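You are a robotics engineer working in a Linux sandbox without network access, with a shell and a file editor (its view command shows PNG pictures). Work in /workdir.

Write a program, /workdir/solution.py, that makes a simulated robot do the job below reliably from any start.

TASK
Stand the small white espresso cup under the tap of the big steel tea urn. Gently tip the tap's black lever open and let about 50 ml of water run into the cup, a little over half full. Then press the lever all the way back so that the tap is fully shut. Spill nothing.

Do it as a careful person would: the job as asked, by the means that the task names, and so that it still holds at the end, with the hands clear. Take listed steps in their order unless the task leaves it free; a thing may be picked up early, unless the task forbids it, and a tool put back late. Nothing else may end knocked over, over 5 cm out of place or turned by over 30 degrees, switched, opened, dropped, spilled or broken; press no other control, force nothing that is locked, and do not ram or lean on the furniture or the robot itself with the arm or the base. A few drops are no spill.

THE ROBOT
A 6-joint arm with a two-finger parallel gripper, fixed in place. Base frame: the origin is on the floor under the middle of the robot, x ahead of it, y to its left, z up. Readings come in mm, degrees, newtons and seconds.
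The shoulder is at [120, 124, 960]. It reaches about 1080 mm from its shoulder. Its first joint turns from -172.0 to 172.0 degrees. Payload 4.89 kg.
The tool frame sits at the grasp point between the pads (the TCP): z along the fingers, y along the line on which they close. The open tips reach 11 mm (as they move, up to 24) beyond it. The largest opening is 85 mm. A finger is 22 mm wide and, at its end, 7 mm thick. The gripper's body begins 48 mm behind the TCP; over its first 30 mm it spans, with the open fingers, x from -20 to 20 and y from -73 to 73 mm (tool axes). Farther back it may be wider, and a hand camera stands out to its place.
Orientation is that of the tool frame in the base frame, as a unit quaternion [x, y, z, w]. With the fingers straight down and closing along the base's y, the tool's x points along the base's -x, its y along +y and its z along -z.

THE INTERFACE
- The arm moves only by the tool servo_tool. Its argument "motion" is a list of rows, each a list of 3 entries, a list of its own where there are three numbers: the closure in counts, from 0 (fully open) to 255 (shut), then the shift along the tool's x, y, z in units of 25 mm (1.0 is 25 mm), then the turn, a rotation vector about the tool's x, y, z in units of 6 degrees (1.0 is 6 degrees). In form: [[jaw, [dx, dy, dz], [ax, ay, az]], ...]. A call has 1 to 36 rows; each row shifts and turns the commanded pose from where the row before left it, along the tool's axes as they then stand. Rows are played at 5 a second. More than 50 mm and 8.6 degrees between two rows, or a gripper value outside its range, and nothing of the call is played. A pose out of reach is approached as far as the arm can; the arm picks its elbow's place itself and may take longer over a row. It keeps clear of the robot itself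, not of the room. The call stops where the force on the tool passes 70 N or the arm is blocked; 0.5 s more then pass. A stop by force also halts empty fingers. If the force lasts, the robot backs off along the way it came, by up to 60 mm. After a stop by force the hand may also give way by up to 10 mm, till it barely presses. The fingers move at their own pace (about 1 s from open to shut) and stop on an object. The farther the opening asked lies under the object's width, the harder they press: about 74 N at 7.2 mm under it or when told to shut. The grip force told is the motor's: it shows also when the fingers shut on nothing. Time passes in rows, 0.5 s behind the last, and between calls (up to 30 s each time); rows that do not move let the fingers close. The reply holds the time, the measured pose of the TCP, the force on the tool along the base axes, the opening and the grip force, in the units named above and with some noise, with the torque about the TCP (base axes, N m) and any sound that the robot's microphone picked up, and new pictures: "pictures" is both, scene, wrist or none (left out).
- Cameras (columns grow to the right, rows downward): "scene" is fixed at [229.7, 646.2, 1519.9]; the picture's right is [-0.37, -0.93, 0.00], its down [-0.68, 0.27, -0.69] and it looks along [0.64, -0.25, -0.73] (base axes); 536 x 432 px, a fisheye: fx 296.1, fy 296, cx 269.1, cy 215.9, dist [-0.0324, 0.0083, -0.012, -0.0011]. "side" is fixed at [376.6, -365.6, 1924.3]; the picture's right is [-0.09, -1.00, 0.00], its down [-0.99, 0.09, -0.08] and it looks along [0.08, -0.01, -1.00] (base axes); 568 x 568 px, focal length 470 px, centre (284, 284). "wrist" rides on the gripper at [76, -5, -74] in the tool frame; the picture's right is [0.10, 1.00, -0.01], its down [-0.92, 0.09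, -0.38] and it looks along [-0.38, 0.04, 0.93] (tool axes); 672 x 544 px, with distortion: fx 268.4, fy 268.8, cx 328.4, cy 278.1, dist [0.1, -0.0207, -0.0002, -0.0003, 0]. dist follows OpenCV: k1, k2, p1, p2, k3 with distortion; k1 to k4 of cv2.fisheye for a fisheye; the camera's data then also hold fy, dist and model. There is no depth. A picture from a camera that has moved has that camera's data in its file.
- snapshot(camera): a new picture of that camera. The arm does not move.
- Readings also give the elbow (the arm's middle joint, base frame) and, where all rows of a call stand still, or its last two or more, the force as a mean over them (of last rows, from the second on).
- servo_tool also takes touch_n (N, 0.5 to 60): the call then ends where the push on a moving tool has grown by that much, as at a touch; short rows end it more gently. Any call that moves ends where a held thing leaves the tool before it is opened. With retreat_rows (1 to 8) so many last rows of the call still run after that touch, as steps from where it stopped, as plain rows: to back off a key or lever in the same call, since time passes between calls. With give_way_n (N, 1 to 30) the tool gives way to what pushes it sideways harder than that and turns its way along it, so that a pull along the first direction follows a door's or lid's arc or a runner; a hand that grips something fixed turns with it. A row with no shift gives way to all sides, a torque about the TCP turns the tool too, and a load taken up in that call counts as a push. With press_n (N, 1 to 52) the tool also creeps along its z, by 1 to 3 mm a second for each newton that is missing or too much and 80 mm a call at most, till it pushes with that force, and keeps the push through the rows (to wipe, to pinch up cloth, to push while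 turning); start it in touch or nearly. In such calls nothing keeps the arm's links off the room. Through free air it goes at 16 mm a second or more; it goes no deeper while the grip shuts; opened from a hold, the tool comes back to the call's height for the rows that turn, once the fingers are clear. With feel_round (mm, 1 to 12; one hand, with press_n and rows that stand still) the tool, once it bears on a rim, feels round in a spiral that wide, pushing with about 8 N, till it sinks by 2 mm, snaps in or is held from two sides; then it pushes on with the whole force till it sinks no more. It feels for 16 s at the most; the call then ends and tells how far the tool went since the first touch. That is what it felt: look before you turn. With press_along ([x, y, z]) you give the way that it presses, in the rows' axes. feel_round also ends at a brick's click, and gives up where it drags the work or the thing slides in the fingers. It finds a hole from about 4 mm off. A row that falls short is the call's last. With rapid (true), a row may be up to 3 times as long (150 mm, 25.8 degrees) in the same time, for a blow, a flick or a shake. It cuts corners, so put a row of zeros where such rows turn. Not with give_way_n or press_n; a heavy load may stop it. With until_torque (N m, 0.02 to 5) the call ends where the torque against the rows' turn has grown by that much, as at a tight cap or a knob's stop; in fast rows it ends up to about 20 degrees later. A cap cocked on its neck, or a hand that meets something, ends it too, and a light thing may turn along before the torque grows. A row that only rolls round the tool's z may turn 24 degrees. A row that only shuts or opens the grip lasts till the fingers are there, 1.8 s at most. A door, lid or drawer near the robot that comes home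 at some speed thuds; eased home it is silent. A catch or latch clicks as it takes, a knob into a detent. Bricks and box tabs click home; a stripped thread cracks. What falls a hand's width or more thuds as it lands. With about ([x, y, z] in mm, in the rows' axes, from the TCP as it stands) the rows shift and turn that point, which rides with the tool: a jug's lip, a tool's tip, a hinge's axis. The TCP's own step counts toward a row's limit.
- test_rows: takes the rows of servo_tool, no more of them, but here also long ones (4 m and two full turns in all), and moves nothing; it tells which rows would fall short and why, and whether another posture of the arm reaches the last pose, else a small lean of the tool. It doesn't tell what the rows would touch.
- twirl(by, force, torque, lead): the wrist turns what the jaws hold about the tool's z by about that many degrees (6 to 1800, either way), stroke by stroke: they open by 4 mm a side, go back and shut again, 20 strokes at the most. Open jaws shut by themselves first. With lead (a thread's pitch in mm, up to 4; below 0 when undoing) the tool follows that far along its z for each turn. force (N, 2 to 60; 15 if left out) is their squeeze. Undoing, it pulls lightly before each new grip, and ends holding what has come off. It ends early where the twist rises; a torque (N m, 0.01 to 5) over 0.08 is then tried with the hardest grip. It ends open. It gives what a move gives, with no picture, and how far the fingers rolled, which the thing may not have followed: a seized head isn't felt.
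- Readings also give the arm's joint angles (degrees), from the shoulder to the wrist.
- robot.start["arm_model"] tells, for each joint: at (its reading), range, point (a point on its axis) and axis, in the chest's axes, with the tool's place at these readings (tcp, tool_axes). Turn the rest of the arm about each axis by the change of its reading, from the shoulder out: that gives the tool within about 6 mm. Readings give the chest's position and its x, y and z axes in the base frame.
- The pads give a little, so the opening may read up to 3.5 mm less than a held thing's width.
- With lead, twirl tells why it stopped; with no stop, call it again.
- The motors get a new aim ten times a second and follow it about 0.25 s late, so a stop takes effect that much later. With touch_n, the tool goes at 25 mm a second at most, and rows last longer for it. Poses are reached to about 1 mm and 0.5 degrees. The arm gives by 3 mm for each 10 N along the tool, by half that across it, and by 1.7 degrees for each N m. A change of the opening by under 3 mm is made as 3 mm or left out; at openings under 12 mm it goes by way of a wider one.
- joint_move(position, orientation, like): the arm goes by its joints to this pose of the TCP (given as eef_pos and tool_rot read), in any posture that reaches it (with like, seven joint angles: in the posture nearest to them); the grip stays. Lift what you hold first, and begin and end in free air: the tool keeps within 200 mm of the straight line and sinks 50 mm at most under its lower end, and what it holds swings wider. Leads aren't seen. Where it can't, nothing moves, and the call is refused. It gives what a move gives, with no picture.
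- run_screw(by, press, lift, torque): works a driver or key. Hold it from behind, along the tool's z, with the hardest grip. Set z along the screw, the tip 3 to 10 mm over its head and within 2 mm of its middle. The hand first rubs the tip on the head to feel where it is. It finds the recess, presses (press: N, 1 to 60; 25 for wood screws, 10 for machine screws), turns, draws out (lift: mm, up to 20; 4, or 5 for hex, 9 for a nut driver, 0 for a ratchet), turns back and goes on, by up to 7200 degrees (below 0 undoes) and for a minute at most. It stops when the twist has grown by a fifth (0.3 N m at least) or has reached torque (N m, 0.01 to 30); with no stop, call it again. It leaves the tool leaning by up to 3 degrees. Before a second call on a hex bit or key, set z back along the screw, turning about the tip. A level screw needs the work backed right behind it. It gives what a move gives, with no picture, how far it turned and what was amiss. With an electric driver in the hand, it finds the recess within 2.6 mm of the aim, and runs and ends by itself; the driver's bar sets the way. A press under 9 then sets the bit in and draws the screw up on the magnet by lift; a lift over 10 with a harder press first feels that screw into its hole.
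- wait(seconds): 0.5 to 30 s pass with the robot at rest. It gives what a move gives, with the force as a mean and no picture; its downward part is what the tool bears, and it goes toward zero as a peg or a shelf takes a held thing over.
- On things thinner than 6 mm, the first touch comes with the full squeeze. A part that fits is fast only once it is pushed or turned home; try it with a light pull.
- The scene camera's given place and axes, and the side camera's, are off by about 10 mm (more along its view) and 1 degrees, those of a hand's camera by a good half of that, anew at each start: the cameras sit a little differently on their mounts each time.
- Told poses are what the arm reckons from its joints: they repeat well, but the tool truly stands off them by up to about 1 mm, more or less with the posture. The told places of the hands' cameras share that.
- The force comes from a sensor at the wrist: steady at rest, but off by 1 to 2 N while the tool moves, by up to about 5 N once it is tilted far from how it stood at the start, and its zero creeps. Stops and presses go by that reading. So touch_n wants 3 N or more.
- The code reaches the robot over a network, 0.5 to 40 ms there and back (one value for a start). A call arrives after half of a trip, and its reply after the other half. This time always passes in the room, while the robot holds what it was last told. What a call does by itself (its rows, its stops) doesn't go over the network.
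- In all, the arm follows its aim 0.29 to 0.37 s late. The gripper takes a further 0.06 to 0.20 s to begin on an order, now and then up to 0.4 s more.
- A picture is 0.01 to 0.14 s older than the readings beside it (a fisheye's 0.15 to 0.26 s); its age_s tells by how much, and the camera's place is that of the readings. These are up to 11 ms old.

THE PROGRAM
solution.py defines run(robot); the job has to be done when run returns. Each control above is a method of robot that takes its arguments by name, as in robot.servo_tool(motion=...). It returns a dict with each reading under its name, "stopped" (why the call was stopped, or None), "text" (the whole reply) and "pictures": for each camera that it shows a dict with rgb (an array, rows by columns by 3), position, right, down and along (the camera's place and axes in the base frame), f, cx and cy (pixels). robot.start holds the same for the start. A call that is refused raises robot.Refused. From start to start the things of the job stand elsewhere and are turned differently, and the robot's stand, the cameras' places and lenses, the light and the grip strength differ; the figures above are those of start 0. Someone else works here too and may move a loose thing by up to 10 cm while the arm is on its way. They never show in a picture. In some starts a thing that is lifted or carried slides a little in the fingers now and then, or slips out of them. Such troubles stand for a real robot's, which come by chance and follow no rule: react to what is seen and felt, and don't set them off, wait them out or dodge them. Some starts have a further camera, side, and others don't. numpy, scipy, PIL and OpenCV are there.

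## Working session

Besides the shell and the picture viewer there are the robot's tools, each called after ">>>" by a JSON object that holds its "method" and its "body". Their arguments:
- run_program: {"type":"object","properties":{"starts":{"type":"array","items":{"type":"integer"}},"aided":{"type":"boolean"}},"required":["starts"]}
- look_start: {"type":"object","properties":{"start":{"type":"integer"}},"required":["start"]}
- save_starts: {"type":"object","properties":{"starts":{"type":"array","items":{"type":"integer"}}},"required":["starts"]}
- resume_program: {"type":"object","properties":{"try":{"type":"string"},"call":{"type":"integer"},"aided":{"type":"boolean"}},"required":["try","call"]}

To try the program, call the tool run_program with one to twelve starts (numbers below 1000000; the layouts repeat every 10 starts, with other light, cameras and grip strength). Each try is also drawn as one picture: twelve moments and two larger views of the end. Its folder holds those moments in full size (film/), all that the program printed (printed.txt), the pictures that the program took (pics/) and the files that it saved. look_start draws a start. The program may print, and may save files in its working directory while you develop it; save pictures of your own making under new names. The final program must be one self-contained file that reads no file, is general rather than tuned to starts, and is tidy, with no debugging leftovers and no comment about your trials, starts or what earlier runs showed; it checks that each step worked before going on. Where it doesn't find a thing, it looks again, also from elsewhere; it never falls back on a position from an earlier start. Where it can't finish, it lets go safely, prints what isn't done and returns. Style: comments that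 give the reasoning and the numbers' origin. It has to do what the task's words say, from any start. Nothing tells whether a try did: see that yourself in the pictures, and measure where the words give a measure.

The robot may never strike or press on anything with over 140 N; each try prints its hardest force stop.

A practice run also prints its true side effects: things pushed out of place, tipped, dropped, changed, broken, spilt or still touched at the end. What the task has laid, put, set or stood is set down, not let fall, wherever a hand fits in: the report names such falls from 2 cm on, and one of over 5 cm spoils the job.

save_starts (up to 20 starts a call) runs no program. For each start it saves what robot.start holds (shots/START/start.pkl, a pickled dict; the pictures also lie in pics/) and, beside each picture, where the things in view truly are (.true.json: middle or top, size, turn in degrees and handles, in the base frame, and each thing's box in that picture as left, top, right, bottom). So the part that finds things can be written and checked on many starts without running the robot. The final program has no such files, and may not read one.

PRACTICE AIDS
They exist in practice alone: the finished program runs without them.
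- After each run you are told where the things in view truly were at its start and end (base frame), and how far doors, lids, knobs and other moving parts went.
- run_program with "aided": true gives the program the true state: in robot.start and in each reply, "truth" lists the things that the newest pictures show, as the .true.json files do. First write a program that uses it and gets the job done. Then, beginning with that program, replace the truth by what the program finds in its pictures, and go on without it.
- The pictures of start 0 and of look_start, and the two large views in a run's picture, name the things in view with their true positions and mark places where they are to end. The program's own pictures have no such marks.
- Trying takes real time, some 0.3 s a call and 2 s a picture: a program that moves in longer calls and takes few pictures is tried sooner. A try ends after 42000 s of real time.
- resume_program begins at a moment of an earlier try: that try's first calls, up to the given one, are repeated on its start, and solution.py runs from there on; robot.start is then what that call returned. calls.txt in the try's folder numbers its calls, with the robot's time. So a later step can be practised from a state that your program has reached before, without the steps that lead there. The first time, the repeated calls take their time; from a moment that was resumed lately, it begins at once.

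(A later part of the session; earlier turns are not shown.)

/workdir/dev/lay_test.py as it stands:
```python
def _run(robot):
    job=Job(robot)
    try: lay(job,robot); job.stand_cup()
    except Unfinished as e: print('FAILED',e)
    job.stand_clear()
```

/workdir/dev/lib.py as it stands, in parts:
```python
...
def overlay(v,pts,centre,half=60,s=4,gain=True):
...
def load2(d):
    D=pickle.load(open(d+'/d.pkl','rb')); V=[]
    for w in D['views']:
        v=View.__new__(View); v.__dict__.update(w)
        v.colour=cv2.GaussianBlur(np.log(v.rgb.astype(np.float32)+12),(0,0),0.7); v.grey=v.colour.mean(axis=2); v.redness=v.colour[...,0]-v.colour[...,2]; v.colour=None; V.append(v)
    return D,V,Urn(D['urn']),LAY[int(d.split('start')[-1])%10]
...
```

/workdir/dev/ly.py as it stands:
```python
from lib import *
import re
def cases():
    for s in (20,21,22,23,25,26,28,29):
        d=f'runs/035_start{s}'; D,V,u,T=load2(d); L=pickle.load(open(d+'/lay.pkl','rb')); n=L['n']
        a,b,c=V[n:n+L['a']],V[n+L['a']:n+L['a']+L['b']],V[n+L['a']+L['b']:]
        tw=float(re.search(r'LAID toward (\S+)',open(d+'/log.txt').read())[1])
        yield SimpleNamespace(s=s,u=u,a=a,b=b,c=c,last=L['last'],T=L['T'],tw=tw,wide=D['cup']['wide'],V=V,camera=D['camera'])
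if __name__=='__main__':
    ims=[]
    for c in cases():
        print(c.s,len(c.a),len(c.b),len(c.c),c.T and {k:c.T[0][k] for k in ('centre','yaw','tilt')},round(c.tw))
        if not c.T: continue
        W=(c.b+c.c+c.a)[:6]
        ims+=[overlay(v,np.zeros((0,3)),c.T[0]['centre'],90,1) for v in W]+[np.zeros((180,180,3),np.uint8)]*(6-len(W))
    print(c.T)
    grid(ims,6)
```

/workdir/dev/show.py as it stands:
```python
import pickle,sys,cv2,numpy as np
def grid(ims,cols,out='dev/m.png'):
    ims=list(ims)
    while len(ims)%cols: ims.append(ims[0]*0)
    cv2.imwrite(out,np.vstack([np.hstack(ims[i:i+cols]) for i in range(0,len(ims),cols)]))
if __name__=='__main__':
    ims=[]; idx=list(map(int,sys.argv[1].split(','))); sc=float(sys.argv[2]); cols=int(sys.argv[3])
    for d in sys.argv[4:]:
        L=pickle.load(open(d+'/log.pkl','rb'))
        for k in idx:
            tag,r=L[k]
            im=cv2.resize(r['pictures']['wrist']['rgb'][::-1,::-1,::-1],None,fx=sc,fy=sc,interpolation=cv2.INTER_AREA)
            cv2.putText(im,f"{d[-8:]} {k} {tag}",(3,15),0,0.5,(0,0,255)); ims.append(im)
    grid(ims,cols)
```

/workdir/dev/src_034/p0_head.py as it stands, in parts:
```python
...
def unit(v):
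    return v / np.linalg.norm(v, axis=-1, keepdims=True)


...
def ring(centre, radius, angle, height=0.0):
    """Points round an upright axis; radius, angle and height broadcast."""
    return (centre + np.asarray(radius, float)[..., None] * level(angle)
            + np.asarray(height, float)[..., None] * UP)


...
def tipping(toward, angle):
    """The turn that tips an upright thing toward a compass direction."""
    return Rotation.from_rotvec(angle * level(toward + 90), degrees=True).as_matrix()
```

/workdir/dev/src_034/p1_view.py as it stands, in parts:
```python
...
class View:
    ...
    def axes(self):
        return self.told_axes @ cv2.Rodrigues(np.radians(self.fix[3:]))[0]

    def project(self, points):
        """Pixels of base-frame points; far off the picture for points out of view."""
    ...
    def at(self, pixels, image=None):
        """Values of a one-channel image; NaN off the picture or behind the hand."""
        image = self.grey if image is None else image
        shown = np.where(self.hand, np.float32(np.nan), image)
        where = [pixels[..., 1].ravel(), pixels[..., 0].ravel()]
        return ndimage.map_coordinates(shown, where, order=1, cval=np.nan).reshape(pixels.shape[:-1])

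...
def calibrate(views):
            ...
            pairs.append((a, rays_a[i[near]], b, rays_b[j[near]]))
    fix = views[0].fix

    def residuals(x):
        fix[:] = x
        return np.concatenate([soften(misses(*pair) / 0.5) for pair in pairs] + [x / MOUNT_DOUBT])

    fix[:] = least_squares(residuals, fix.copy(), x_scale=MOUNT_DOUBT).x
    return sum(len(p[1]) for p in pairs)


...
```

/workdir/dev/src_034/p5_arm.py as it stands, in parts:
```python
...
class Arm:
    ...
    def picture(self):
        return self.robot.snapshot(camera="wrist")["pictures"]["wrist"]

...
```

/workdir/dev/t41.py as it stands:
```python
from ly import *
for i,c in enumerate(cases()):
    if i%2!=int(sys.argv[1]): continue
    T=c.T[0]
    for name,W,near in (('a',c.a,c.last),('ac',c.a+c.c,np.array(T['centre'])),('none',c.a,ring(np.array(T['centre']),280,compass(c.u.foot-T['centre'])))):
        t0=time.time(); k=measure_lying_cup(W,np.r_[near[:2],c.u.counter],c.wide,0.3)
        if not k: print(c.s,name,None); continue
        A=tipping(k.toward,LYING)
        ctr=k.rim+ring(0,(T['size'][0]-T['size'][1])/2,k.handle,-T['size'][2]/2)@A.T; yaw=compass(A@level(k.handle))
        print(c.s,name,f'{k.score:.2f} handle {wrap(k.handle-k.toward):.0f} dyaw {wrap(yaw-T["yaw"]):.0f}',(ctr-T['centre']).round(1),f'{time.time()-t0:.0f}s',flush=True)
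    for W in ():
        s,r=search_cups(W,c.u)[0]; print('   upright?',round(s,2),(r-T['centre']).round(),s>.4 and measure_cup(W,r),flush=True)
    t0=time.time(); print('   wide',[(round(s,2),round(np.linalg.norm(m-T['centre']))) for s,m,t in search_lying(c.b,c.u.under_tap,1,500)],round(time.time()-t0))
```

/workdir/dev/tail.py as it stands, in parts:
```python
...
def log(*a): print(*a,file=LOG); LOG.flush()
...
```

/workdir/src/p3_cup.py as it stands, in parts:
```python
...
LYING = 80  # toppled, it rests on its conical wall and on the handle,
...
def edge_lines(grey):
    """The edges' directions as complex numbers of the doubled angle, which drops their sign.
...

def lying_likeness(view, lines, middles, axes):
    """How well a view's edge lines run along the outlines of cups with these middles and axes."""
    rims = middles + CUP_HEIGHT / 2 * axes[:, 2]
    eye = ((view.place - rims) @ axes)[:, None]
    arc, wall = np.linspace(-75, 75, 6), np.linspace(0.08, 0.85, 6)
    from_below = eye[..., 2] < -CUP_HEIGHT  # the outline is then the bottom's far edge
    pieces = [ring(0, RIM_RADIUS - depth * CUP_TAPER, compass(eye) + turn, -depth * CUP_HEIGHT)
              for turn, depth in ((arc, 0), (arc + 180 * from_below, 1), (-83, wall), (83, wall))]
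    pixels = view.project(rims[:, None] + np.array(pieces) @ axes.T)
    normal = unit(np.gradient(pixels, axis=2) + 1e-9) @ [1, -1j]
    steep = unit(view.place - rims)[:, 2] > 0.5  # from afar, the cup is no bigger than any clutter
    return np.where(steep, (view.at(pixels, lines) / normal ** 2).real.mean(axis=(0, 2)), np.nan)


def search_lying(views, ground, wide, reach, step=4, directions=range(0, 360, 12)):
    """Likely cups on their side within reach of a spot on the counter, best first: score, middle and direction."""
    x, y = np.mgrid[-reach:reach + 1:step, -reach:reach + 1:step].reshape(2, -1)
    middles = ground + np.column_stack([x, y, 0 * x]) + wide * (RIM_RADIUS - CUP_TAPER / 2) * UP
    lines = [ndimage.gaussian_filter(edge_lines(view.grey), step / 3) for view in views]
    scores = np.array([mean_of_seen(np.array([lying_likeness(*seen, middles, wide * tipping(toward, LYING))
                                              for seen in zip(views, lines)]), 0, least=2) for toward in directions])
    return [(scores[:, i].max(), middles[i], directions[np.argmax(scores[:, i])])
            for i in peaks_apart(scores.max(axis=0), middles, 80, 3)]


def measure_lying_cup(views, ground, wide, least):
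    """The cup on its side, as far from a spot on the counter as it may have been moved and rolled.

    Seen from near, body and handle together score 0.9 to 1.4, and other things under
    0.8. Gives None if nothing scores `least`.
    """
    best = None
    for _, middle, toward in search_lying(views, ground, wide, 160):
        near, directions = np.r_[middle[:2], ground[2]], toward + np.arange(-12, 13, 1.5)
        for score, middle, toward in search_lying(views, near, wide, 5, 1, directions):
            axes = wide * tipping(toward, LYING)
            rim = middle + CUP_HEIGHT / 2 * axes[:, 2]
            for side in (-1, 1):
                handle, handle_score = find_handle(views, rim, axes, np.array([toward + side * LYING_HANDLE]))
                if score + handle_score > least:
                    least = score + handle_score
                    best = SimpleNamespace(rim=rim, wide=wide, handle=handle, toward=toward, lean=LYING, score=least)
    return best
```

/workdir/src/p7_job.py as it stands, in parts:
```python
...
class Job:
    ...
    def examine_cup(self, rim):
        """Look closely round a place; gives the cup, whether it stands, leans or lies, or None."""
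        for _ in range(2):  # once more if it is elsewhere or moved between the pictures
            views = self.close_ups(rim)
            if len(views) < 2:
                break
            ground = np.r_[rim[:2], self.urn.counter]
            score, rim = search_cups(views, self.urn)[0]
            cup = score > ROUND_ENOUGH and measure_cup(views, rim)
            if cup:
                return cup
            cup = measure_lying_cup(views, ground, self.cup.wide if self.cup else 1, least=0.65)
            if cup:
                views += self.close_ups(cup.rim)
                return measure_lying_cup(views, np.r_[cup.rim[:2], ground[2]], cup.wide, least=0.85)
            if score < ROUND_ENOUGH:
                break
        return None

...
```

View /workdir/dev/m.png

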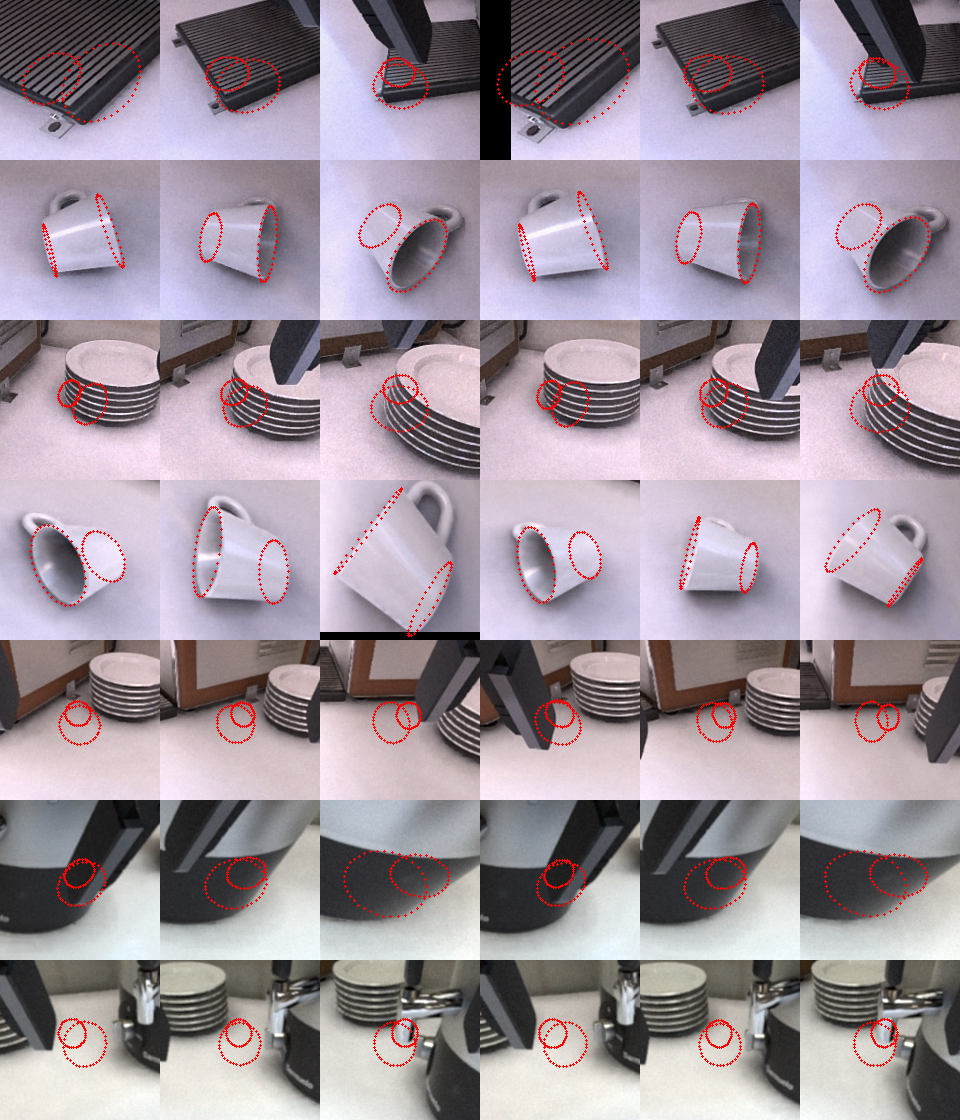

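```bash
cd /workdir && python - <<'E'
from dev.sub import sub
sub('src/p3_cup.py',
('''def lying_likeness(view, lines, middles, axes):
    """How well a view's edge lines run along the outlines of cups with these middles and axes."""''',
'''def lying_likeness(view, lines, shade, middles, axes):
    """How well a view shows the outlines and the white walls of cups with these middles and axes."""'''),
('''(-83, wall), (83, wall))]
    pixels = view.project(rims[:, None] + np.array(pieces) @ axes.T)
    normal = unit(np.gradient(pixels, axis=2) + 1e-9) @ [1, -1j]
''','''(-83, wall), (83, wall), (0, wall))]
    pixels = view.project(rims[:, None] + np.array(pieces) @ axes.T)
    normal = unit(np.gradient(pixels[:4], axis=2) + 1e-9) @ [1, -1j]
    outline = (view.at(pixels[:4], lines) / normal ** 2).real.mean(axis=(0, 2))
'''),
('''np.where(steep, (view.at(pixels, lines) / normal ** 2).real.mean(axis=(0, 2)), np.nan)''',
'''np.where(steep, outline - view.at(pixels[4], shade).mean(axis=1), np.nan)'''),
('''    lines = [ndimage.gaussian_filter(edge_lines(view.grey), step / 3) for view in views]
''','''    # The cup is at most a third darker than the counter, which is the brightest part of a picture.
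    images = [(view, ndimage.gaussian_filter(edge_lines(view.grey), step / 3),
               np.clip(np.percentile(view.grey, 80) - view.grey - 0.35, 0, 1)) for view in views]
'''),
('''for seen in zip(views, lines)]''','''for seen in images]'''))
E
(timeout 570 python dev/t51.py 0 > /tmp/a0 2>&1 &  timeout 570 python dev/t51.py 1 > /tmp/a1 2>&1; wait); cat /tmp/a0 /tmp/a1 | sort | sed -E 's/([0-9]\/[0-9.]+) [-0-9.\/]+/\1/g'
```

```text
036_start21 30 3 T 0.70 0.52/0.97 | f 0.30 0.01/0.27 | f 0.27 0.13/0.64
036_start21 30 6 T 0.72 0.54/0.94 | f 0.30 0.05/0.51 | f 0.30 0.06/0.58
036_start22 30 3 T 0.69 0.28/0.76 | f 0.36 0.15/0.72 | f 0.34 0.04/0.67
036_start22 30 6 T 0.72 0.21/0.63 | f 0.37 0.02/0.83 | f 0.35 0.06/0.54
036_start23 30 3 T 0.76 0.53/0.86 | f 0.36 0.31/0.82 | f 0.30 0.07/0.45
036_start23 30 6 T 0.75 0.46/0.90 | f 0.36 0.27/0.76 | f 0.29 0.02/0.31
036_start25 23 3 T 0.71 0.24/0.29 | f 0.36 0.17/0.47 | f 0.31 0.17/0.71
036_start25 23 6 T 0.69 0.31/0.42 | f 0.34 0.28/0.66 | f 0.32 0.04/0.17
036_start25 30 3 T 0.73 0.37/0.56 | f 0.36 0.13/0.68 | f 0.30 0.05/0.46
036_start25 30 6 T 0.73 0.36/0.56 | f 0.42 0.16/0.69 | f 0.39 0.02/0.33
036_start26 36 3 T 0.80 0.07/0.45 | f 0.40 0.13/0.68 | f 0.38 0.05/1.00
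036_start26 36 6 T 0.78 0.22/0.49 | f 0.40 0.14/0.62 | f 0.38 0.06/0.50
036_start28 27 3 T 0.60 0.68/1.00 | f 0.41 0.10/0.96 | f 0.37 0.17/0.74
036_start28 27 6 T 0.55 0.65/1.00 | f 0.37 0.16/0.53 | f 0.40 0.05/0.32
036_start28 35 3 T 0.54 0.69/1.00 | f 0.34 0.10/0.63 | f 0.34 0.12/0.71
036_start28 35 6 T 0.54 0.65/1.00 | f 0.41 0.04/1.00 | f 0.38 0.01/0.33
036_start29 38 3 T 0.66 0.79/1.00 | f 0.34 0.02/0.62 | f 0.31 -0.00/0.06
036_start29 38 6 T 0.67 0.77/0.96 | f 0.36 0.19/0.58 | f 0.34 0.14/0.72
040_start21 27 3 T 0.72 0.64/0.79 | f 0.33 0.00/0.32 | f 0.32 0.10/0.77
040_start21 27 6 T 0.67 0.71/0.88 | f 0.35 0.13/0.60 | f 0.35 0.03/0.82
040_start21 35 3 T 0.69 0.56/0.92 | f 0.37 0.40/0.88 | f 0.34 0.03/0.67
040_start21 35 6 T 0.69 0.57/0.92 | f 0.35 0.40/0.87 | f 0.40 -0.00/0.73
040_start22 27 3 T 0.69 0.38/0.79 | f 0.40 0.14/0.73 | f 0.41 0.03/0.33
040_start22 27 6 T 0.71 0.28/0.64 | f 0.38 0.13/0.57 | f 0.41 0.06/0.35
040_start22 35 3 T 0.70 0.20/0.49 | f 0.39 0.18/0.77 | f 0.38 0.01/0.40
040_start22 35 6 T 0.72 0.20/0.49 | f 0.42 0.09/0.89 | f 0.37 0.21/0.72
040_start24 27 3 T 0.83 0.18/0.47 | f 0.36 0.09/0.87 | f 0.42 -0.01/0.31
040_start24 27 6 T 0.78 0.23/0.56 | f 0.33 -0.01/0.79 | f 0.35 0.02/0.97
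040_start24 35 3 T 0.79 0.31/0.65 | f 0.33 -0.02/0.82 | f 0.33 0.14/0.54
040_start24 35 6 T 0.77 0.31/0.65 | f 0.40 0.26/0.63 | f 0.43 0.10/0.54
040_start25 25 3 T 0.63 0.06/0.32 | f 0.36 0.04/0.40 | f 0.36 0.23/0.71
040_start25 25 6 T 0.62 0.09/0.40 | f 0.36 0.00/0.17 | f 0.35 0.02/0.90
040_start25 49 3 T 0.65 0.16/0.45 | f 0.37 0.23/0.72 | f 0.35 0.03/1.00
040_start25 49 6 T 0.62 0.16/0.47 | f 0.41 0.01/0.42 | f 0.34 0.21/0.68
040_start26 27 3 T 0.62 0.68/0.82 | f 0.37 0.10/0.51 | f 0.34 0.08/0.91
040_start26 27 6 T 0.61 0.70/0.87 | f 0.37 0.07/0.58 | f 0.34 0.14/0.87
040_start26 35 3 T 0.61 0.73/0.91 | f 0.45 0.00/0.71 | f 0.42 -0.01/0.64
040_start26 35 6 T 0.61 0.70/0.91 | f 0.43 0.01/0.71 | f 0.41 -0.01/0.60
040_start26 41 3 T 0.69 0.58/1.00 | f 0.45 0.08/0.77 | f 0.41 -0.02/0.65
040_start26 41 6 T 0.69 0.61/1.00 | f 0.39 0.01/0.41 | f 0.38 0.09/0.58
040_start27 34 3 T 0.60 0.85/1.00 | f 0.32 0.37/0.78 | f 0.29 0.09/0.49
040_start27 34 6 T 0.57 0.80/0.98 | f 0.30 0.29/0.85 | f 0.27 0.11/0.54
040_start28 30 3 T 0.66 0.44/0.85 | f 0.40 0.30/0.90 | f 0.36 0.05/0.71
040_start28 30 6 T 0.61 0.34/0.68 | f 0.38 0.17/0.60 | f 0.37 0.24/0.73
040_start30 30 3 T 0.76 0.46/0.87 | f 0.37 0.03/0.55 | f 0.33 0.17/0.82
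040_start30 30 6 T 0.70 0.56/0.90 | f 0.44 0.15/0.56 | f 0.37 0.04/0.62
040_start30 36 3 T 0.75 0.25/0.58 | f 0.40 0.16/0.38 | f 0.35 0.02/0.37
040_start30 36 6 T 0.69 0.24/0.54 | f 0.39 0.07/0.59 | f 0.46 0.15/0.33
040_start36 30 3 T 0.54 0.59/1.00 | f 0.39 0.01/0.76 | f 0.34 0.32/0.77
040_start36 30 6 T 0.59 0.53/1.00 | f 0.37 0.01/0.44 | f 0.34 0.37/0.78
```

```bash
cd /workdir && python - <<'E'
from dev.sub import sub
sub('src/p3_cup.py',
('''    Seen from near, body and handle together score 0.9 to 1.4, and other things under
    0.8. Gives None if nothing scores `least`.
''','''    Seen from near, it scores 0.65 to 0.9, and other things up to 0.5. The handle counts
    little, as it may be hidden. Gives None if nothing scores `least`.
'''),
('''                if score + handle_score > least:
                    least = score + handle_score
''','''                if score + handle_score / 3 > least:
                    least = score + handle_score / 3
'''))
sub('src/p7_job.py',('least=0.65','least=0.48'),('least=0.85','least=0.57'))
E
cat > dev/t53.py <<'E'
from lib import *
import re
jobs=[]
for d in sorted(glob.glob('runs/036*')+glob.glob('runs/040*')):
    for l in open(d+'/log.txt'):
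        m=re.match(r'== \S+ v(\d+) examine_cup namespace\(rim=array\(\[(.*?)\]\), wide=np.float64\(([\d.]+)\), .*lean=(\S+)',l)
        if m and m[4]!='80,': jobs.append((d,int(m[1]),np.array(eval(m[2])),float(m[3]),m[4][:15]))
for i,(d,n,rim,wide,lean) in enumerate(jobs):
    if i%2!=int(sys.argv[1]): continue
    D,V,u,T=load2(d)
    k=measure_lying_cup(V[n-3:n],np.r_[rim[:2],u.counter],wide,0.1)
    print(d[5:],n,lean,round(k.score,2),round(np.linalg.norm(k.rim-rim)),flush=True)
E
(timeout 570 python dev/t53.py 0 > /tmp/a0 2>&1 &  timeout 570 python dev/t53.py 1 > /tmp/a1 2>&1; wait); cat /tmp/a0 /tmp/a1 | sort -k4 -n | tail -12
```

```text
036_start29 41 0, 0.43 131
036_start26 19 0, 0.44 31
040_start22 38 0, 0.45 34
040_start24 44 0, 0.47 36
036_start26 25 0, 0.5 27
036_start22 19 0, 0.51 33
040_start24 19 0, 0.53 37
036_start29 28 0, 0.54 24
040_start24 38 0, 0.57 39
040_start20 30 0, 0.58 145
040_start20 36 0, 0.58 154
040_start20 24 0, 0.6 177
```

```bash
cd /workdir && (timeout 570 python dev/t41.py 0 > /tmp/a0 2>&1 &  timeout 570 python dev/t41.py 1 > /tmp/a1 2>&1; wait); cat /tmp/a0 /tmp/a1 | sed 's/np.float64//g'
```

```text
20 a 0.67 handle 72 dyaw -1 [-0.4 -0.  -1.2] 5s
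20 ac 0.73 handle 72 dyaw 2 [-0.1 -1.3 -1.2] 9s
20 none 0.52 handle -72 dyaw -68 [ 200.7 -253.9   -1.2] 5s
   wide [((0.25), 19), ((0.24), 396), ((0.2), 390)] 23
22 a 0.87 handle 72 dyaw -1 [-1.1 -1.6 -1.3] 4s
22 ac 0.83 handle 72 dyaw -1 [-0.7 -2.2 -1.3] 8s
22 none 0.38 handle -72 dyaw 59 [ -90.1 -150.6   -1.3] 4s
   wide [((0.5), 19), ((0.34), 346), ((0.24), 243)] 32
25 a 0.77 handle 72 dyaw 3 [-0.   0.8  3.1] 4s
25 ac 0.77 handle 72 dyaw 2 [-0.3 -0.1  3.1] 8s
25 none 0.45 handle -72 dyaw -70 [  -3.5 -326.6    3.1] 4s
   wide [((0.33), 400), ((0.26), 260), ((0.25), 308)] 34
28 a 0.78 handle 72 dyaw 1 [ 0.2 -0.1  0.2] 4s
28 ac 0.74 handle 72 dyaw 1 [0.2 0.1 0.2] 8s
28 none 0.57 handle -72 dyaw 83 [  22.5 -276.2    0.2] 4s
   wide [((0.47), 19), ((0.37), 275), ((0.28), 617)] 32
21 a 0.93 handle -72 dyaw -1 [ 2.  -2.  -0.3] 4s
21 ac 0.90 handle -72 dyaw 1 [ 1.9 -1.3 -0.3] 8s
21 none 0.44 handle -72 dyaw 113 [ -86.1 -342.8   -0.3] 4s
   wide [((0.44), 21), ((0.31), 321), ((0.3), 430)] 36
23 a 0.85 handle -72 dyaw -3 [-0.4  0.4  0.9] 4s
23 ac 0.82 handle -72 dyaw -1 [-0.7  0.   0.9] 8s
23 none 0.32 handle 72 dyaw 75 [ 194.7 -224.4    0.9] 4s
   wide [((0.38), 23), ((0.28), 321), ((0.25), 249)] 32
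26 a 0.69 handle -72 dyaw 3 [ 1.   1.4 -0.9] 4s
26 ac 0.76 handle -72 dyaw -1 [ 1.5  0.2 -0.9] 9s
26 none 0.45 handle -72 dyaw 66 [ 146.9 -121.8   -0.9] 4s
   wide [((0.59), 19), ((0.27), 66), ((0.27), 278)] 34
29 a 0.79 handle 72 dyaw -2 [-0.1 -2.7  0.3] 4s
29 ac 0.75 handle 72 dyaw -0 [-0.6 -1.   0.3] 8s
29 none 0.47 handle -72 dyaw 143 [  75.2 -262.5    0.3] 4s
   wide [((0.53), 17), ((0.35), 407), ((0.34), 237)] 33
```

```bash
cd /workdir && cat > dev/t52.py <<'E'
from lib import *
import re
ims=[]
for d,n in (('runs/040_start20',24),('runs/040_start20',30),('runs/040_start20',36),('runs/040_start24',38)):
    for l in open(d+'/log.txt'):
        m=re.match(rf'== \S+ v({n}) examine_cup namespace\(rim=array\(\[(.*?)\]\), wide=np.float64\(([\d.]+)',l)
        if m: rim=np.array(eval(m[2])); wide=float(m[3])
    D,V,u,T=load2(d); W=V[n-3:n]; g=np.r_[rim[:2],u.counter]
    k=measure_lying_cup(W,g,wide,0.1); A=wide*tipping(k.toward,LYING)
    P=k.rim+ring(0,[30.7,21],np.arange(0,360,10)[:,None],[0,-54]).reshape(-1,3)@A.T
    ims+=[overlay(v,P,k.rim,80,1) for v in W]
    print([search_lying([v,v],np.r_[(k.rim-27*A[:,2])[:2],u.counter],wide,0,1,[k.toward]) for v in W])
grid(ims,6)
E
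timeout 500 python dev/t52.py | sed 's/np.float64//g' | cut -c1-260
```

```text
[[((0.59295924162624), array([ 662.4 , -758.1 ,  906.62]), (106.5))], [], [((0.5288844770405884), array([ 662.4 , -758.1 ,  906.62]), (106.5))]]
[[((0.43150967661044515), array([ 671.3 , -760.4 ,  906.27]), (100.5))], [((0.6192940870367772), array([ 671.3 , -760.4 ,  906.27]), (100.5))], [((0.553119881489805), array([ 671.3 , -760.4 ,  906.27]), (100.5))]]
[[((0.43251132454005514), array([ 661.2, -776. ,  906.1]), (97.5))], [((0.5898076622586655), array([ 661.2, -776. ,  906.1]), (97.5))], [((0.5423059632119898), array([ 661.2, -776. ,  906.1]), (97.5))]]
[[((0.632380830164448), array([ 843.4 , -316.  ,  926.18]), (279.0))], [((0.5623041600553554), array([ 843.4 , -316.  ,  926.18]), (279.0))], [((0.4206268576863275), array([ 843.4 , -316.  ,  926.18]), (279.0))]]
```

View /workdir/dev/m.png

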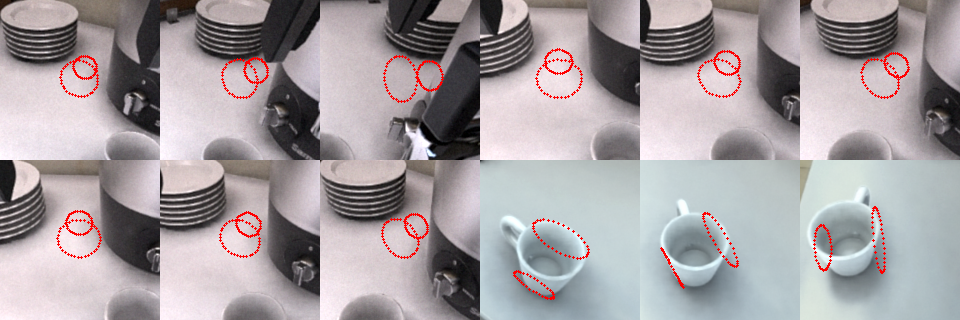

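```bash
cd /workdir && python - <<'E'
from dev.sub import sub
sub('src/p3_cup.py',
('''    # The cup is at most a third darker than the counter, which is the brightest part of a picture.
    images = [(view, ndimage.gaussian_filter(edge_lines(view.grey), step / 3),
               np.clip(np.percentile(view.grey, 80) - view.grey - 0.35, 0, 1)) for view in views]
''','''    images = []
    for view in views:
        lines = edge_lines(view.grey - ndimage.gaussian_filter(view.grey, 3))  # without the soft shadows
        # The cup is at most a third darker than the counter, which is the brightest part of a picture.
        shade = np.clip(np.percentile(view.grey, 80) - view.grey - 0.35, 0, 1)
        images.append((view, ndimage.gaussian_filter(lines, step / 3), shade))
'''))
E
(timeout 570 python dev/t51.py 0 > /tmp/a0 2>&1 &  timeout 570 python dev/t51.py 1 > /tmp/a1 2>&1; wait); cat /tmp/a0 /tmp/a1 | python -c "
import sys,re
T=[];F=[]
for l in sys.stdin:
    f=re.findall(r'([Tf]) (\S+) (\S+)/',l)
    if not any(x[0]=='T' for x in f): print('MISS',l)
    for k,b,h in f: (T if k=='T' else F).append((round(float(b)+float(h)/3,2),b,h,l[:16]))
print(sorted(T)[:6]);print(sorted(F)[-6:])"
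```

```text
[(0.64, '0.53', '0.33', '040_start28 30 6'), (0.65, '0.55', '0.29', '040_start25 49 6'), (0.66, '0.43', '0.70', '036_start28 35 6'), (0.66, '0.47', '0.58', '040_start36 30 3'), (0.66, '0.63', '0.09', '040_start25 25 6'), (0.66, '0.64', '0.06', '040_start25 25 3')]
[(0.47, '0.37', '0.29', '040_start28 30 6'), (0.47, '0.37', '0.31', '040_start28 30 3'), (0.47, '0.41', '0.17', '040_start30 36 6'), (0.48, '0.38', '0.30', '040_start25 25 3'), (0.48, '0.47', '0.02', '040_start24 35 6'), (0.51, '0.47', '0.13', '040_start26 35 6')]
```

```bash
cd /workdir && (timeout 570 python dev/t53.py 0 > /tmp/a0 2>&1 &  timeout 570 python dev/t53.py 1 > /tmp/a1 2>&1; wait); cat /tmp/a0 /tmp/a1 | sort -k4 -n | tail -6;  (timeout 300 python dev/t41.py 0 > /tmp/a0 2>&1 &  timeout 300 python dev/t41.py 1 > /tmp/a1 2>&1; wait); cat /tmp/a0 /tmp/a1 | sed 's/np.float64//g' | cut -c1-60
```

```text
036_start25 33 0, 0.38 29
036_start26 25 0, 0.38 144
040_start26 19 0, 0.39 139
040_start24 44 0, 0.44 39
040_start24 19 0, 0.46 38
040_start24 38 0, 0.46 38
20 a 0.65 handle 72 dyaw 2 [-0.3 -0.8 -1.2] 6s
20 ac 0.71 handle 72 dyaw 2 [-0.1 -0.3 -1.2] 11s
20 none 0.32 handle 72 dyaw 86 [ -88.5 -200.8   -1.2] 6s
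   wide [((0.19), 432), ((0.19), 19), ((0.17), 398)] 28
22 a 0.77 handle 72 dyaw -3 [-0.4 -1.9 -1.3] 5s
22 ac 0.75 handle 72 dyaw 0 [ 0.6 -0.9 -1.3] 10s
22 none 0.37 handle -72 dyaw 64 [ -84.4 -168.3   -1.3] 4s
   wide [((0.48), 19), ((0.29), 342), ((0.21), 347)] 40
25 a 0.74 handle 72 dyaw 0 [0.9 1.3 3.1] 5s
25 ac 0.76 handle 72 dyaw 2 [-0.3 -0.1  3.1] 10s
25 none 0.41 handle -72 dyaw -76 [  23.9 -315.5    3.1] 5s
   wide [((0.28), 358), ((0.23), 54), ((0.18), 310)] 42
28 a 0.66 handle 72 dyaw 3 [-0.4  0.1  0.2] 5s
28 ac 0.62 handle 72 dyaw 1 [-0.8  0.1  0.2] 11s
28 none 0.37 handle -72 dyaw 65 [-124.4 -366.8    0.2] 5s
   wide [((0.46), 19), ((0.31), 280), ((0.28), 194)] 41
21 a 0.99 handle -72 dyaw -2 [ 0.5 -0.8 -0.3] 5s
21 ac 0.91 handle -72 dyaw -1 [ 1.5 -1.2 -0.3] 10s
21 none 0.43 handle -72 dyaw 100 [  -4.1 -270.3   -0.3] 5s
   wide [((0.41), 18), ((0.35), 430), ((0.3), 181)] 41
23 a 0.67 handle -72 dyaw 2 [-0.1 -0.9  0.9] 5s
23 ac 0.70 handle -72 dyaw 0 [ 0.  -0.4  0.9] 10s
23 none None
   wide [((0.33), 20), ((0.3), 338), ((0.18), 542)] 39
26 a 0.64 handle -72 dyaw 2 [ 0.1  0.9 -0.9] 5s
26 ac 0.61 handle -72 dyaw -1 [-0.5  1.2 -0.9] 10s
26 none None
   wide [((0.46), 19), ((0.25), 302), ((0.22), 62)] 42
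29 a 0.66 handle 72 dyaw -3 [-1.5 -2.9  0.3] 5s
29 ac 0.66 handle 72 dyaw -2 [-0.  -2.2  0.3] 11s
29 none 0.46 handle -72 dyaw 141 [  85.7 -271.7    0.3] 5s
   wide [((0.44), 20), ((0.36), 407), ((0.32), 347)] 42
```

```bash
cd /workdir && python - <<'E'
from dev.sub import sub
sub('src/p3_cup.py',('it scores 0.65 to 0.9, and','it scores 0.6 to 0.9, and'))
sub('src/p7_job.py',('least=0.48','least=0.45'),('least=0.57','least=0.54'))
sub('src/p1_view.py',('''    return sum(len(p[1]) for p in pairs)
''',''))
E
cat src/p*.py > /tmp/s.py; awk 'length>120{print FILENAME": "FNR": "length}' src/p*.py; python -m pyflakes /tmp/s.py 2>&1 | head; python - <<'E'
import ast,re
s=open('/tmp/s.py').read(); t=ast.parse(s)
names=set()
for n in ast.walk(t):
    if isinstance(n,(ast.FunctionDef,ast.ClassDef)): names.add(n.name)
    if isinstance(n,ast.Name) and isinstance(n.ctx,ast.Store): names.add(n.id)
    if isinstance(n,ast.Attribute) and isinstance(n.ctx,ast.Store): names.add(n.attr)
print([n for n in names if len(re.findall(r'\b'+n+r'\b',s))<2])
E
cat src/p*.py dev/tail.py dev/lay.py dev/lay_test.py > solution.py
```

```text
src/p4_room.py: 38: 121
python3.13: No module named pyflakes
[]
```

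>>> {"method": "run_program", "body": {"starts": [25,29,23], "aided": true}}

```text
start 25: the program ran to its end; ended at 369 s after 143 calls; force stops 0; side effects: none; picture: runs/041_start25/film.png
truly, at the start (base frame, mm): espresso cup middle [449.0, -478.0, 946.0], turned -43.0 degrees; teapot lid middle [80.0, -654.0, 1050.0], turned 156.0 degrees
truly, at the end (base frame, mm): espresso cup middle [506.0, -750.0, 946.0], turned 175.0 degrees
truly, parts that move: tea urn tap lever turns from 0 (shut) to 60 (open) degrees: 0 at the start, 0 to 0 on the way, 0 at the end; tea urn heat dial turns from 180 (shut) to 0 (open) degrees: 180 at the start, 180 to 180 on the way, 180 at the end; tea top drawer slides from 0 (shut) to 412 (open) mm: 0 at the start, 0 to 0 on the way, 0 at the end

start 29: the program ran to its end; ended at 466 s after 172 calls; force stops 0; side effects: none; picture: runs/041_start29/film.png
truly, at the start (base frame, mm): espresso cup middle [290.0, -399.0, 924.0], turned 28.0 degrees; teapot lid middle [171.0, -556.0, 1025.0], turned -154.0 degrees; teapot middle [174.0, -554.0, 955.0], turned -154.0 degrees; tea bag middle [-109.0, -626.0, 904.0]; tea bag middle [-117.0, -705.0, 904.0]; tea bag middle [-198.0, -616.0, 904.0]; tea box middle [-162.0, -700.0, 916.0], turned 174.0 degrees; tea bag middle [-207.0, -695.0, 904.0]; tea bag middle [-126.0, -785.0, 904.0]; teapot lid middle [123.0, -889.0, 1025.0], turned -179.0 degrees; tea urn tap lever middle [369.0, -714.0, 1069.0], turned to 0.0 degrees (shut 0.0, open 60.0)
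truly, at the end (base frame, mm): espresso cup middle [350.0, -709.0, 924.0], turned 178.0 degrees; teapot lid middle [171.0, -556.0, 1025.0], turned -154.0 degrees; teapot middle [174.0, -554.0, 955.0], turned -154.0 degrees; tea urn tap lever middle [369.0, -714.0, 1069.0], turned to 0.0 degrees (shut 0.0, open 60.0)
truly, parts that move: tea urn tap lever turns from 0 (shut) to 60 (open) degrees: 0 at the start, 0 to 0 on the way, 0 at the end; tea urn heat dial turns from 180 (shut) to 0 (open) degrees: 180 at the start, 180 to 180 on the way, 180 at the end

start 23: the program ran to its end; ended at 379 s after 131 calls; force stops 0; side effects: none; picture: runs/041_start23/film.png
truly, at the start (base frame, mm): espresso cup middle [432.0, -300.0, 945.0], turned 39.0 degrees; teapot lid middle [242.0, -588.0, 1049.0], turned 156.0 degrees; teapot middle [245.0, -590.0, 978.0], turned 156.0 degrees
truly, at the end (base frame, mm): espresso cup middle [563.0, -595.0, 945.0], turned 19.0 degrees; teapot lid middle [242.0, -588.0, 1049.0], turned 156.0 degrees; tea urn tap lever middle [555.0, -605.0, 1094.0], turned to 0.0 degrees (shut 0.0, open 60.0); teapot middle [245.0, -590.0, 978.0], turned 156.0 degrees
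truly, parts that move: tea urn tap lever turns from 0 (shut) to 60 (open) degrees: 0 at the start, 0 to 0 on the way, 0 at the end; tea urn heat dial turns from 180 (shut) to 0 (open) degrees: 180 at the start, 180 to 180 on the way, 180 at the end
```

```bash
cd /workdir; for d in runs/041*; do echo $d $(cat $d/printed.txt) $(grep "== .*examine_cup" $d/log.txt | sed -E 's/== [0-9.]+ (v[0-9]+) examine_cup.*lean=(np.float64\()?([0-9.]+)\)?, score=np.float64\(([0-9]\.[0-9]{2}).*/\1:\3:\4/; s/== [0-9.]+ (v[0-9]+) examine_cup None/\1:None/'); done; grep -il "blocked\|RAISED" runs/04[01]*/log.txt; grep -i "touch\|blocked\|heard\|sound" runs/04[01]*/log.txt | cut -c1-150 | head -40; sed -n 36,39p src/p4_room.py
```

```text
runs/041_start23 v19:0:2.57 v30:80:0.80 v33:0:2.94
runs/041_start25 v15:0:2.27 v25:80:0.74 v28:15.781063079833984:3.01 v31:0:2.98
runs/041_start29 v17:0:2.55 v25:80:0.66 v33:80:0.68 v36:0:2.71 v42:0:2.89
runs/040_start25/log.txt
    corners = np.r_[points[bare, 0, :2], 4 * points[bare, 0, :2], [foot[:2], urn.foot[:2]]]
    hull = cv2.convexHull(((corners - low[:2]) / step)[:, ::-1].round().astype(np.int32))
    filled = (shown_bare < 0.5) & (z > 15) & (cv2.fillConvexPoly(np.zeros(bare.shape, np.uint8), hull, 1) > 0)[..., None]
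    # The urn has a shape of its own, and the cup is no obstacle.
```

```bash
cd /workdir && python - <<'E'
from dev.sub import sub
sub('src/p4_room.py',('''    filled = (shown_bare < 0.5) & (z > 15) & (cv2.fillConvexPoly(np.zeros(bare.shape, np.uint8), hull, 1) > 0)[..., None]
''','''    past_edge = cv2.fillConvexPoly(np.zeros(bare.shape, np.uint8), hull, 1) > 0
    filled = (shown_bare < 0.5) & (z > 15) & past_edge[..., None]
'''))
E
rm -rf dev/src_041; cp -r src dev/src_041; cat src/p*.py dev/tail.py > solution.py; python -c "import ast;ast.parse(open('solution.py').read())"; df -h /workdir | tail -1
```

```text
/dev/vda        252G  9.1G   73G  12% /
```

>>> {"method": "run_program", "body": {"starts": [70,71,72,73,74,75,76,77,78,79], "aided": true}}

```text
start 70: the program ran to its end; ended at 381 s after 160 calls; force stops 0; side effects: none; picture: runs/042_start70/film.png
truly, at the start (base frame, mm): espresso cup middle [547.0, -543.0, 910.0], turned 75.0 degrees; teapot lid middle [249.0, -589.0, 1010.0], turned -154.0 degrees; teapot middle [252.0, -587.0, 941.0], turned -154.0 degrees; tea urn tap lever middle [490.0, -666.0, 1053.0], turned to 0.0 degrees (shut 0.0, open 60.0); tea bag middle [-59.0, -660.0, 891.0]
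truly, at the end (base frame, mm): espresso cup middle [488.0, -644.0, 910.0], turned 93.0 degrees; teapot lid middle [249.0, -589.0, 1010.0], turned -154.0 degrees; tea urn tap lever middle [490.0, -666.0, 1053.0], turned to 0.0 degrees (shut 0.0, open 60.0); teapot middle [252.0, -587.0, 941.0], turned -154.0 degrees
truly, parts that move: tea urn tap lever turns from 0 (shut) to 60 (open) degrees: 0 at the start, 0 to 6.7 on the way, 0 at the end; tea urn heat dial turns from 180 (shut) to 0 (open) degrees: 180 at the start, 180 to 180 on the way, 180 at the end; hot chocolate machine mains switch turns from 0 (shut) to 50 (open) degrees: -0 at the start, -0 to -0 on the way, -0 at the end; half cup button slides from 0 (shut) to 4 (open) mm: -0 at the start, -0 to -0 on the way, -0 at the end
Done: the cup holds about 52 ml, and the tap is shut.

start 71: the program ran to its end; ended at 299 s after 134 calls; force stops 0; side effects: none; picture: runs/042_start71/film.png
truly, at the start (base frame, mm): espresso cup middle [403.0, -411.0, 933.0], turned -138.0 degrees
truly, at the end (base frame, mm): espresso cup middle [351.0, -712.0, 933.0], turned 132.0 degrees; teapot lid middle [141.0, -644.0, 1036.0], turned 160.0 degrees; tea urn tap lever middle [368.0, -729.0, 1081.0], turned to 0.0 degrees (shut 0.0, open 60.0)
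truly, parts that move: tea urn tap lever turns from 0 (shut) to 60 (open) degrees: 0 at the start, 0 to 7 on the way, 0 at the end; tea urn heat dial turns from 180 (shut) to 0 (open) degrees: 180 at the start, 180 to 180 on the way, 180 at the end
Done: the cup holds about 47 ml, and the tap is shut.

start 72: the program ran to its end; ended at 388 s after 164 calls; force stops 0; side effects: none; picture: runs/042_start72/film.png
truly, at the start (base frame, mm): espresso cup middle [642.0, -544.0, 901.0], turned -51.0 degrees
truly, at the end (base frame, mm): espresso cup middle [456.0, -686.0, 901.0], turned -162.0 degrees; teapot lid middle [104.0, -548.0, 1001.0], turned 159.0 degrees
truly, parts that move: tea urn tap lever turns from 0 (shut) to 60 (open) degrees: 0 at the start, 0 to 6.2 on the way, 0 at the end; tea urn heat dial turns from 180 (shut) to 0 (open) degrees: 180 at the start, 180 to 180 on the way, 180 at the end; tea top drawer slides from 0 (shut) to 392 (open) mm: 0 at the start, 0 to 0 on the way, 0 at the end
Done: the cup holds about 50 ml, and the tap is shut.

start 73: the program ran to its end; ended at 323 s after 135 calls; force stops 0; side effects: none; picture: runs/042_start73/film.png
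truly, at the start (base frame, mm): espresso cup middle [432.0, -300.0, 945.0], turned 39.0 degrees
truly, at the end (base frame, mm): espresso cup middle [555.0, -585.0, 945.0], turned 82.0 degrees; teapot lid middle [242.0, -588.0, 1049.0], turned 156.0 degrees; tea urn tap lever middle [555.0, -605.0, 1095.0], turned to 0.0 degrees (shut 0.0, open 60.0); teapot middle [245.0, -590.0, 978.0], turned 156.0 degrees
truly, parts that move: tea urn tap lever turns from 0 (shut) to 60 (open) degrees: 0 at the start, 0 to 6.6 on the way, 0 at the end; tea urn heat dial turns from 180 (shut) to 0 (open) degrees: 180 at the start, 180 to 180 on the way, 180 at the end
Done: the cup holds about 48 ml, and the tap is shut.

start 74: the program ran to its end; ended at 337 s after 132 calls; force stops 0; side effects: none; picture: runs/042_start74/film.png
truly, at the start (base frame, mm): espresso cup middle [803.0, -338.0, 926.0], turned 58.0 degrees
truly, at the end (base frame, mm): espresso cup middle [516.0, -609.0, 926.0], turned 92.0 degrees; teapot lid middle [182.0, -589.0, 1028.0], turned 165.0 degrees; tea urn tap lever middle [517.0, -632.0, 1072.0], turned to 0.0 degrees (shut 0.0, open 60.0)
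truly, parts that move: tea urn tap lever turns from 0 (shut) to 60 (open) degrees: 0 at the start, 0 to 6.9 on the way, 0 at the end; tea urn heat dial turns from 180 (shut) to 0 (open) degrees: 180 at the start, 180 to 180 on the way, 180 at the end; hot chocolate machine mains switch turns from 0 (shut) to 50 (open) degrees: -0 at the start, -0 to -0 on the way, -0 at the end; tea top drawer slides from 0 (shut) to 400 (open) mm: 0 at the start, 0 to 0 on the way, 0 at the end
Done: the cup holds about 48 ml, and the tap is shut.

start 75: the program ran to its end; ended at 349 s after 146 calls; force stops 0; side effects: none; picture: runs/042_start75/film.png
truly, at the start (base frame, mm): espresso cup middle [449.0, -478.0, 946.0], turned -43.0 degrees; teapot lid middle [80.0, -654.0, 1050.0], turned 156.0 degrees; teapot middle [84.0, -656.0, 978.0], turned 156.0 degrees; tea bag middle [-148.0, -694.0, 925.0]; tea bag middle [-241.0, -690.0, 925.0]; tea bag middle [-152.0, -777.0, 925.0]; teapot lid middle [86.0, -898.0, 1050.0], turned -88.0 degrees; tea box middle [-198.0, -774.0, 938.0], turned 177.0 degrees
truly, at the end (base frame, mm): espresso cup middle [541.0, -766.0, 946.0], turned -47.0 degrees
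truly, parts that move: tea urn tap lever turns from 0 (shut) to 60 (open) degrees: 0 at the start, 0 to 7.3 on the way, 0 at the end; tea urn heat dial turns from 180 (shut) to 0 (open) degrees: 180 at the start, 180 to 180 on the way, 180 at the end; tea top drawer slides from 0 (shut) to 412 (open) mm: 0 at the start, 0 to 0 on the way, 0 at the end; hot chocolate machine mains switch turns from 0 (shut) to 50 (open) degrees: -0 at the start, -0 to -0 on the way, -0 at the end
Done: the cup holds about 47 ml, and the tap is shut.

start 76: the program ran to its end; ended at 276 s after 132 calls; force stops 0; side effects: none; picture: runs/042_start76/film.png
truly, at the start (base frame, mm): espresso cup middle [604.0, 32.0, 919.0], turned 73.0 degrees; tea urn tap lever middle [718.0, 64.0, 1064.0], turned to 0.0 degrees (shut 0.0, open 60.0); urn lid middle [819.0, -54.0, 1298.0], turned -139.0 degrees; hot chocolate machine mains switch middle [553.0, 478.0, 1301.0], turned to -0.0 degrees (shut 0.0, open 50.0); tea urn heat dial middle [794.0, 68.0, 942.0], turned to 180.0 degrees (shut 180.0, open 0.0); half cup button middle [565.0, 525.0, 1242.0], slid to -0.0 (shut 0.0, open 4.0)
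truly, at the end (base frame, mm): espresso cup middle [715.0, 86.0, 919.0], turned 93.0 degrees; tea urn tap lever middle [718.0, 65.0, 1064.0], turned to 0.0 degrees (shut 0.0, open 60.0); urn lid middle [819.0, -54.0, 1298.0], turned -139.0 degrees; hot chocolate machine mains switch middle [553.0, 478.0, 1301.0], turned to -0.0 degrees (shut 0.0, open 50.0)
truly, parts that move: tea urn tap lever turns from 0 (shut) to 60 (open) degrees: 0 at the start, 0 to 6.2 on the way, 0 at the end; hot chocolate machine mains switch turns from 0 (shut) to 50 (open) degrees: -0 at the start, -0 to -0 on the way, -0 at the end; tea urn heat dial turns from 180 (shut) to 0 (open) degrees: 180 at the start, 180 to 180 on the way, 180 at the end; half cup button slides from 0 (shut) to 4 (open) mm: -0 at the start, -0 to -0 on the way, -0 at the end; hot chocolate button slides from 0 (shut) to 4 (open) mm: -0 at the start, -0 to -0 on the way, -0 at the end; tea top drawer slides from 0 (shut) to 400 (open) mm: 0 at the start, 0 to 0 on the way, 0 at the end
Done: the cup holds about 46 ml, and the tap is shut.

start 77: the program ran to its end; ended at 335 s after 139 calls; force stops 0; side effects: none; picture: runs/042_start77/film.png
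truly, at the start (base frame, mm): espresso cup middle [329.0, -484.0, 910.0], turned 69.0 degrees; teapot lid middle [126.0, -545.0, 1009.0], turned -100.0 degrees; teapot middle [126.0, -542.0, 941.0], turned -100.0 degrees; tea bag middle [-131.0, -602.0, 891.0]; tea bag middle [-139.0, -680.0, 891.0]; tea bag middle [-219.0, -594.0, 891.0]; tea box middle [-182.0, -676.0, 902.0], turned 175.0 degrees
truly, at the end (base frame, mm): espresso cup middle [480.0, -662.0, 910.0], turned 66.0 degrees; teapot lid middle [126.0, -545.0, 1009.0], turned -100.0 degrees; tea urn tap lever middle [472.0, -680.0, 1052.0], turned to 0.0 degrees (shut 0.0, open 60.0)
truly, parts that move: tea urn tap lever turns from 0 (shut) to 60 (open) degrees: 0 at the start, 0 to 6.3 on the way, 0 at the end; tea urn heat dial turns from 180 (shut) to 0 (open) degrees: 180 at the start, 180 to 180 on the way, 180 at the end; hot chocolate machine mains switch turns from 0 (shut) to 50 (open) degrees: -0 at the start, -0 to -0 on the way, -0 at the end; tea top drawer slides from 0 (shut) to 392 (open) mm: 0 at the start, 0 to 0 on the way, 0 at the end
Done: the cup holds about 50 ml, and the tap is shut.

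start 78: the program ran to its end; ended at 325 s after 138 calls; force stops 0; side effects: none; picture: runs/042_start78/film.png
truly, at the start (base frame, mm): espresso cup middle [673.0, -382.0, 911.0], turned 137.0 degrees; teapot lid middle [252.0, -561.0, 1011.0], turned -146.0 degrees; teapot middle [255.0, -559.0, 942.0], turned -146.0 degrees; tea bag middle [4.0, -661.0, 892.0]; tea urn tap lever middle [518.0, -664.0, 1054.0], turned to 0.0 degrees (shut 0.0, open 60.0); teapot lid middle [283.0, -852.0, 1011.0], turned -123.0 degrees; tea bag middle [9.0, -740.0, 892.0]; teapot middle [285.0, -849.0, 942.0], turned -123.0 degrees; tea box middle [-35.0, -742.0, 904.0], turned -177.0 degrees
truly, at the end (base frame, mm): espresso cup middle [517.0, -646.0, 911.0], turned 82.0 degrees; teapot lid middle [252.0, -561.0, 1011.0], turned -146.0 degrees; teapot middle [255.0, -559.0, 942.0], turned -146.0 degrees
truly, parts that move: tea urn tap lever turns from 0 (shut) to 60 (open) degrees: 0 at the start, 0 to 7.3 on the way, 0 at the end; tea urn heat dial turns from 180 (shut) to 0 (open) degrees: 180 at the start, 180 to 180 on the way, 180 at the end; tea top drawer slides from 0 (shut) to 392 (open) mm: 0 at the start, 0 to 0 on the way, 0 at the end
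Done: the cup holds about 51 ml, and the tap is shut.

start 79: the program ran to its end; ended at 329 s after 149 calls; force stops 0; side effects: none; picture: runs/042_start79/film.png
truly, at the start (base frame, mm): espresso cup middle [290.0, -399.0, 924.0], turned 28.0 degrees
truly, at the end (base frame, mm): espresso cup middle [352.0, -698.0, 924.0], turned 141.0 degrees; teapot lid middle [171.0, -556.0, 1025.0], turned -154.0 degrees; teapot middle [174.0, -554.0, 955.0], turned -154.0 degrees; tea urn tap lever middle [369.0, -714.0, 1069.0], turned to 0.0 degrees (shut 0.0, open 60.0)
truly, parts that move: tea urn tap lever turns from 0 (shut) to 60 (open) degrees: 0 at the start, 0 to 6.3 on the way, 0 at the end; tea urn heat dial turns from 180 (shut) to 0 (open) degrees: 180 at the start, 180 to 180 on the way, 180 at the end
Done: the cup holds about 50 ml, and the tap is shut.
```

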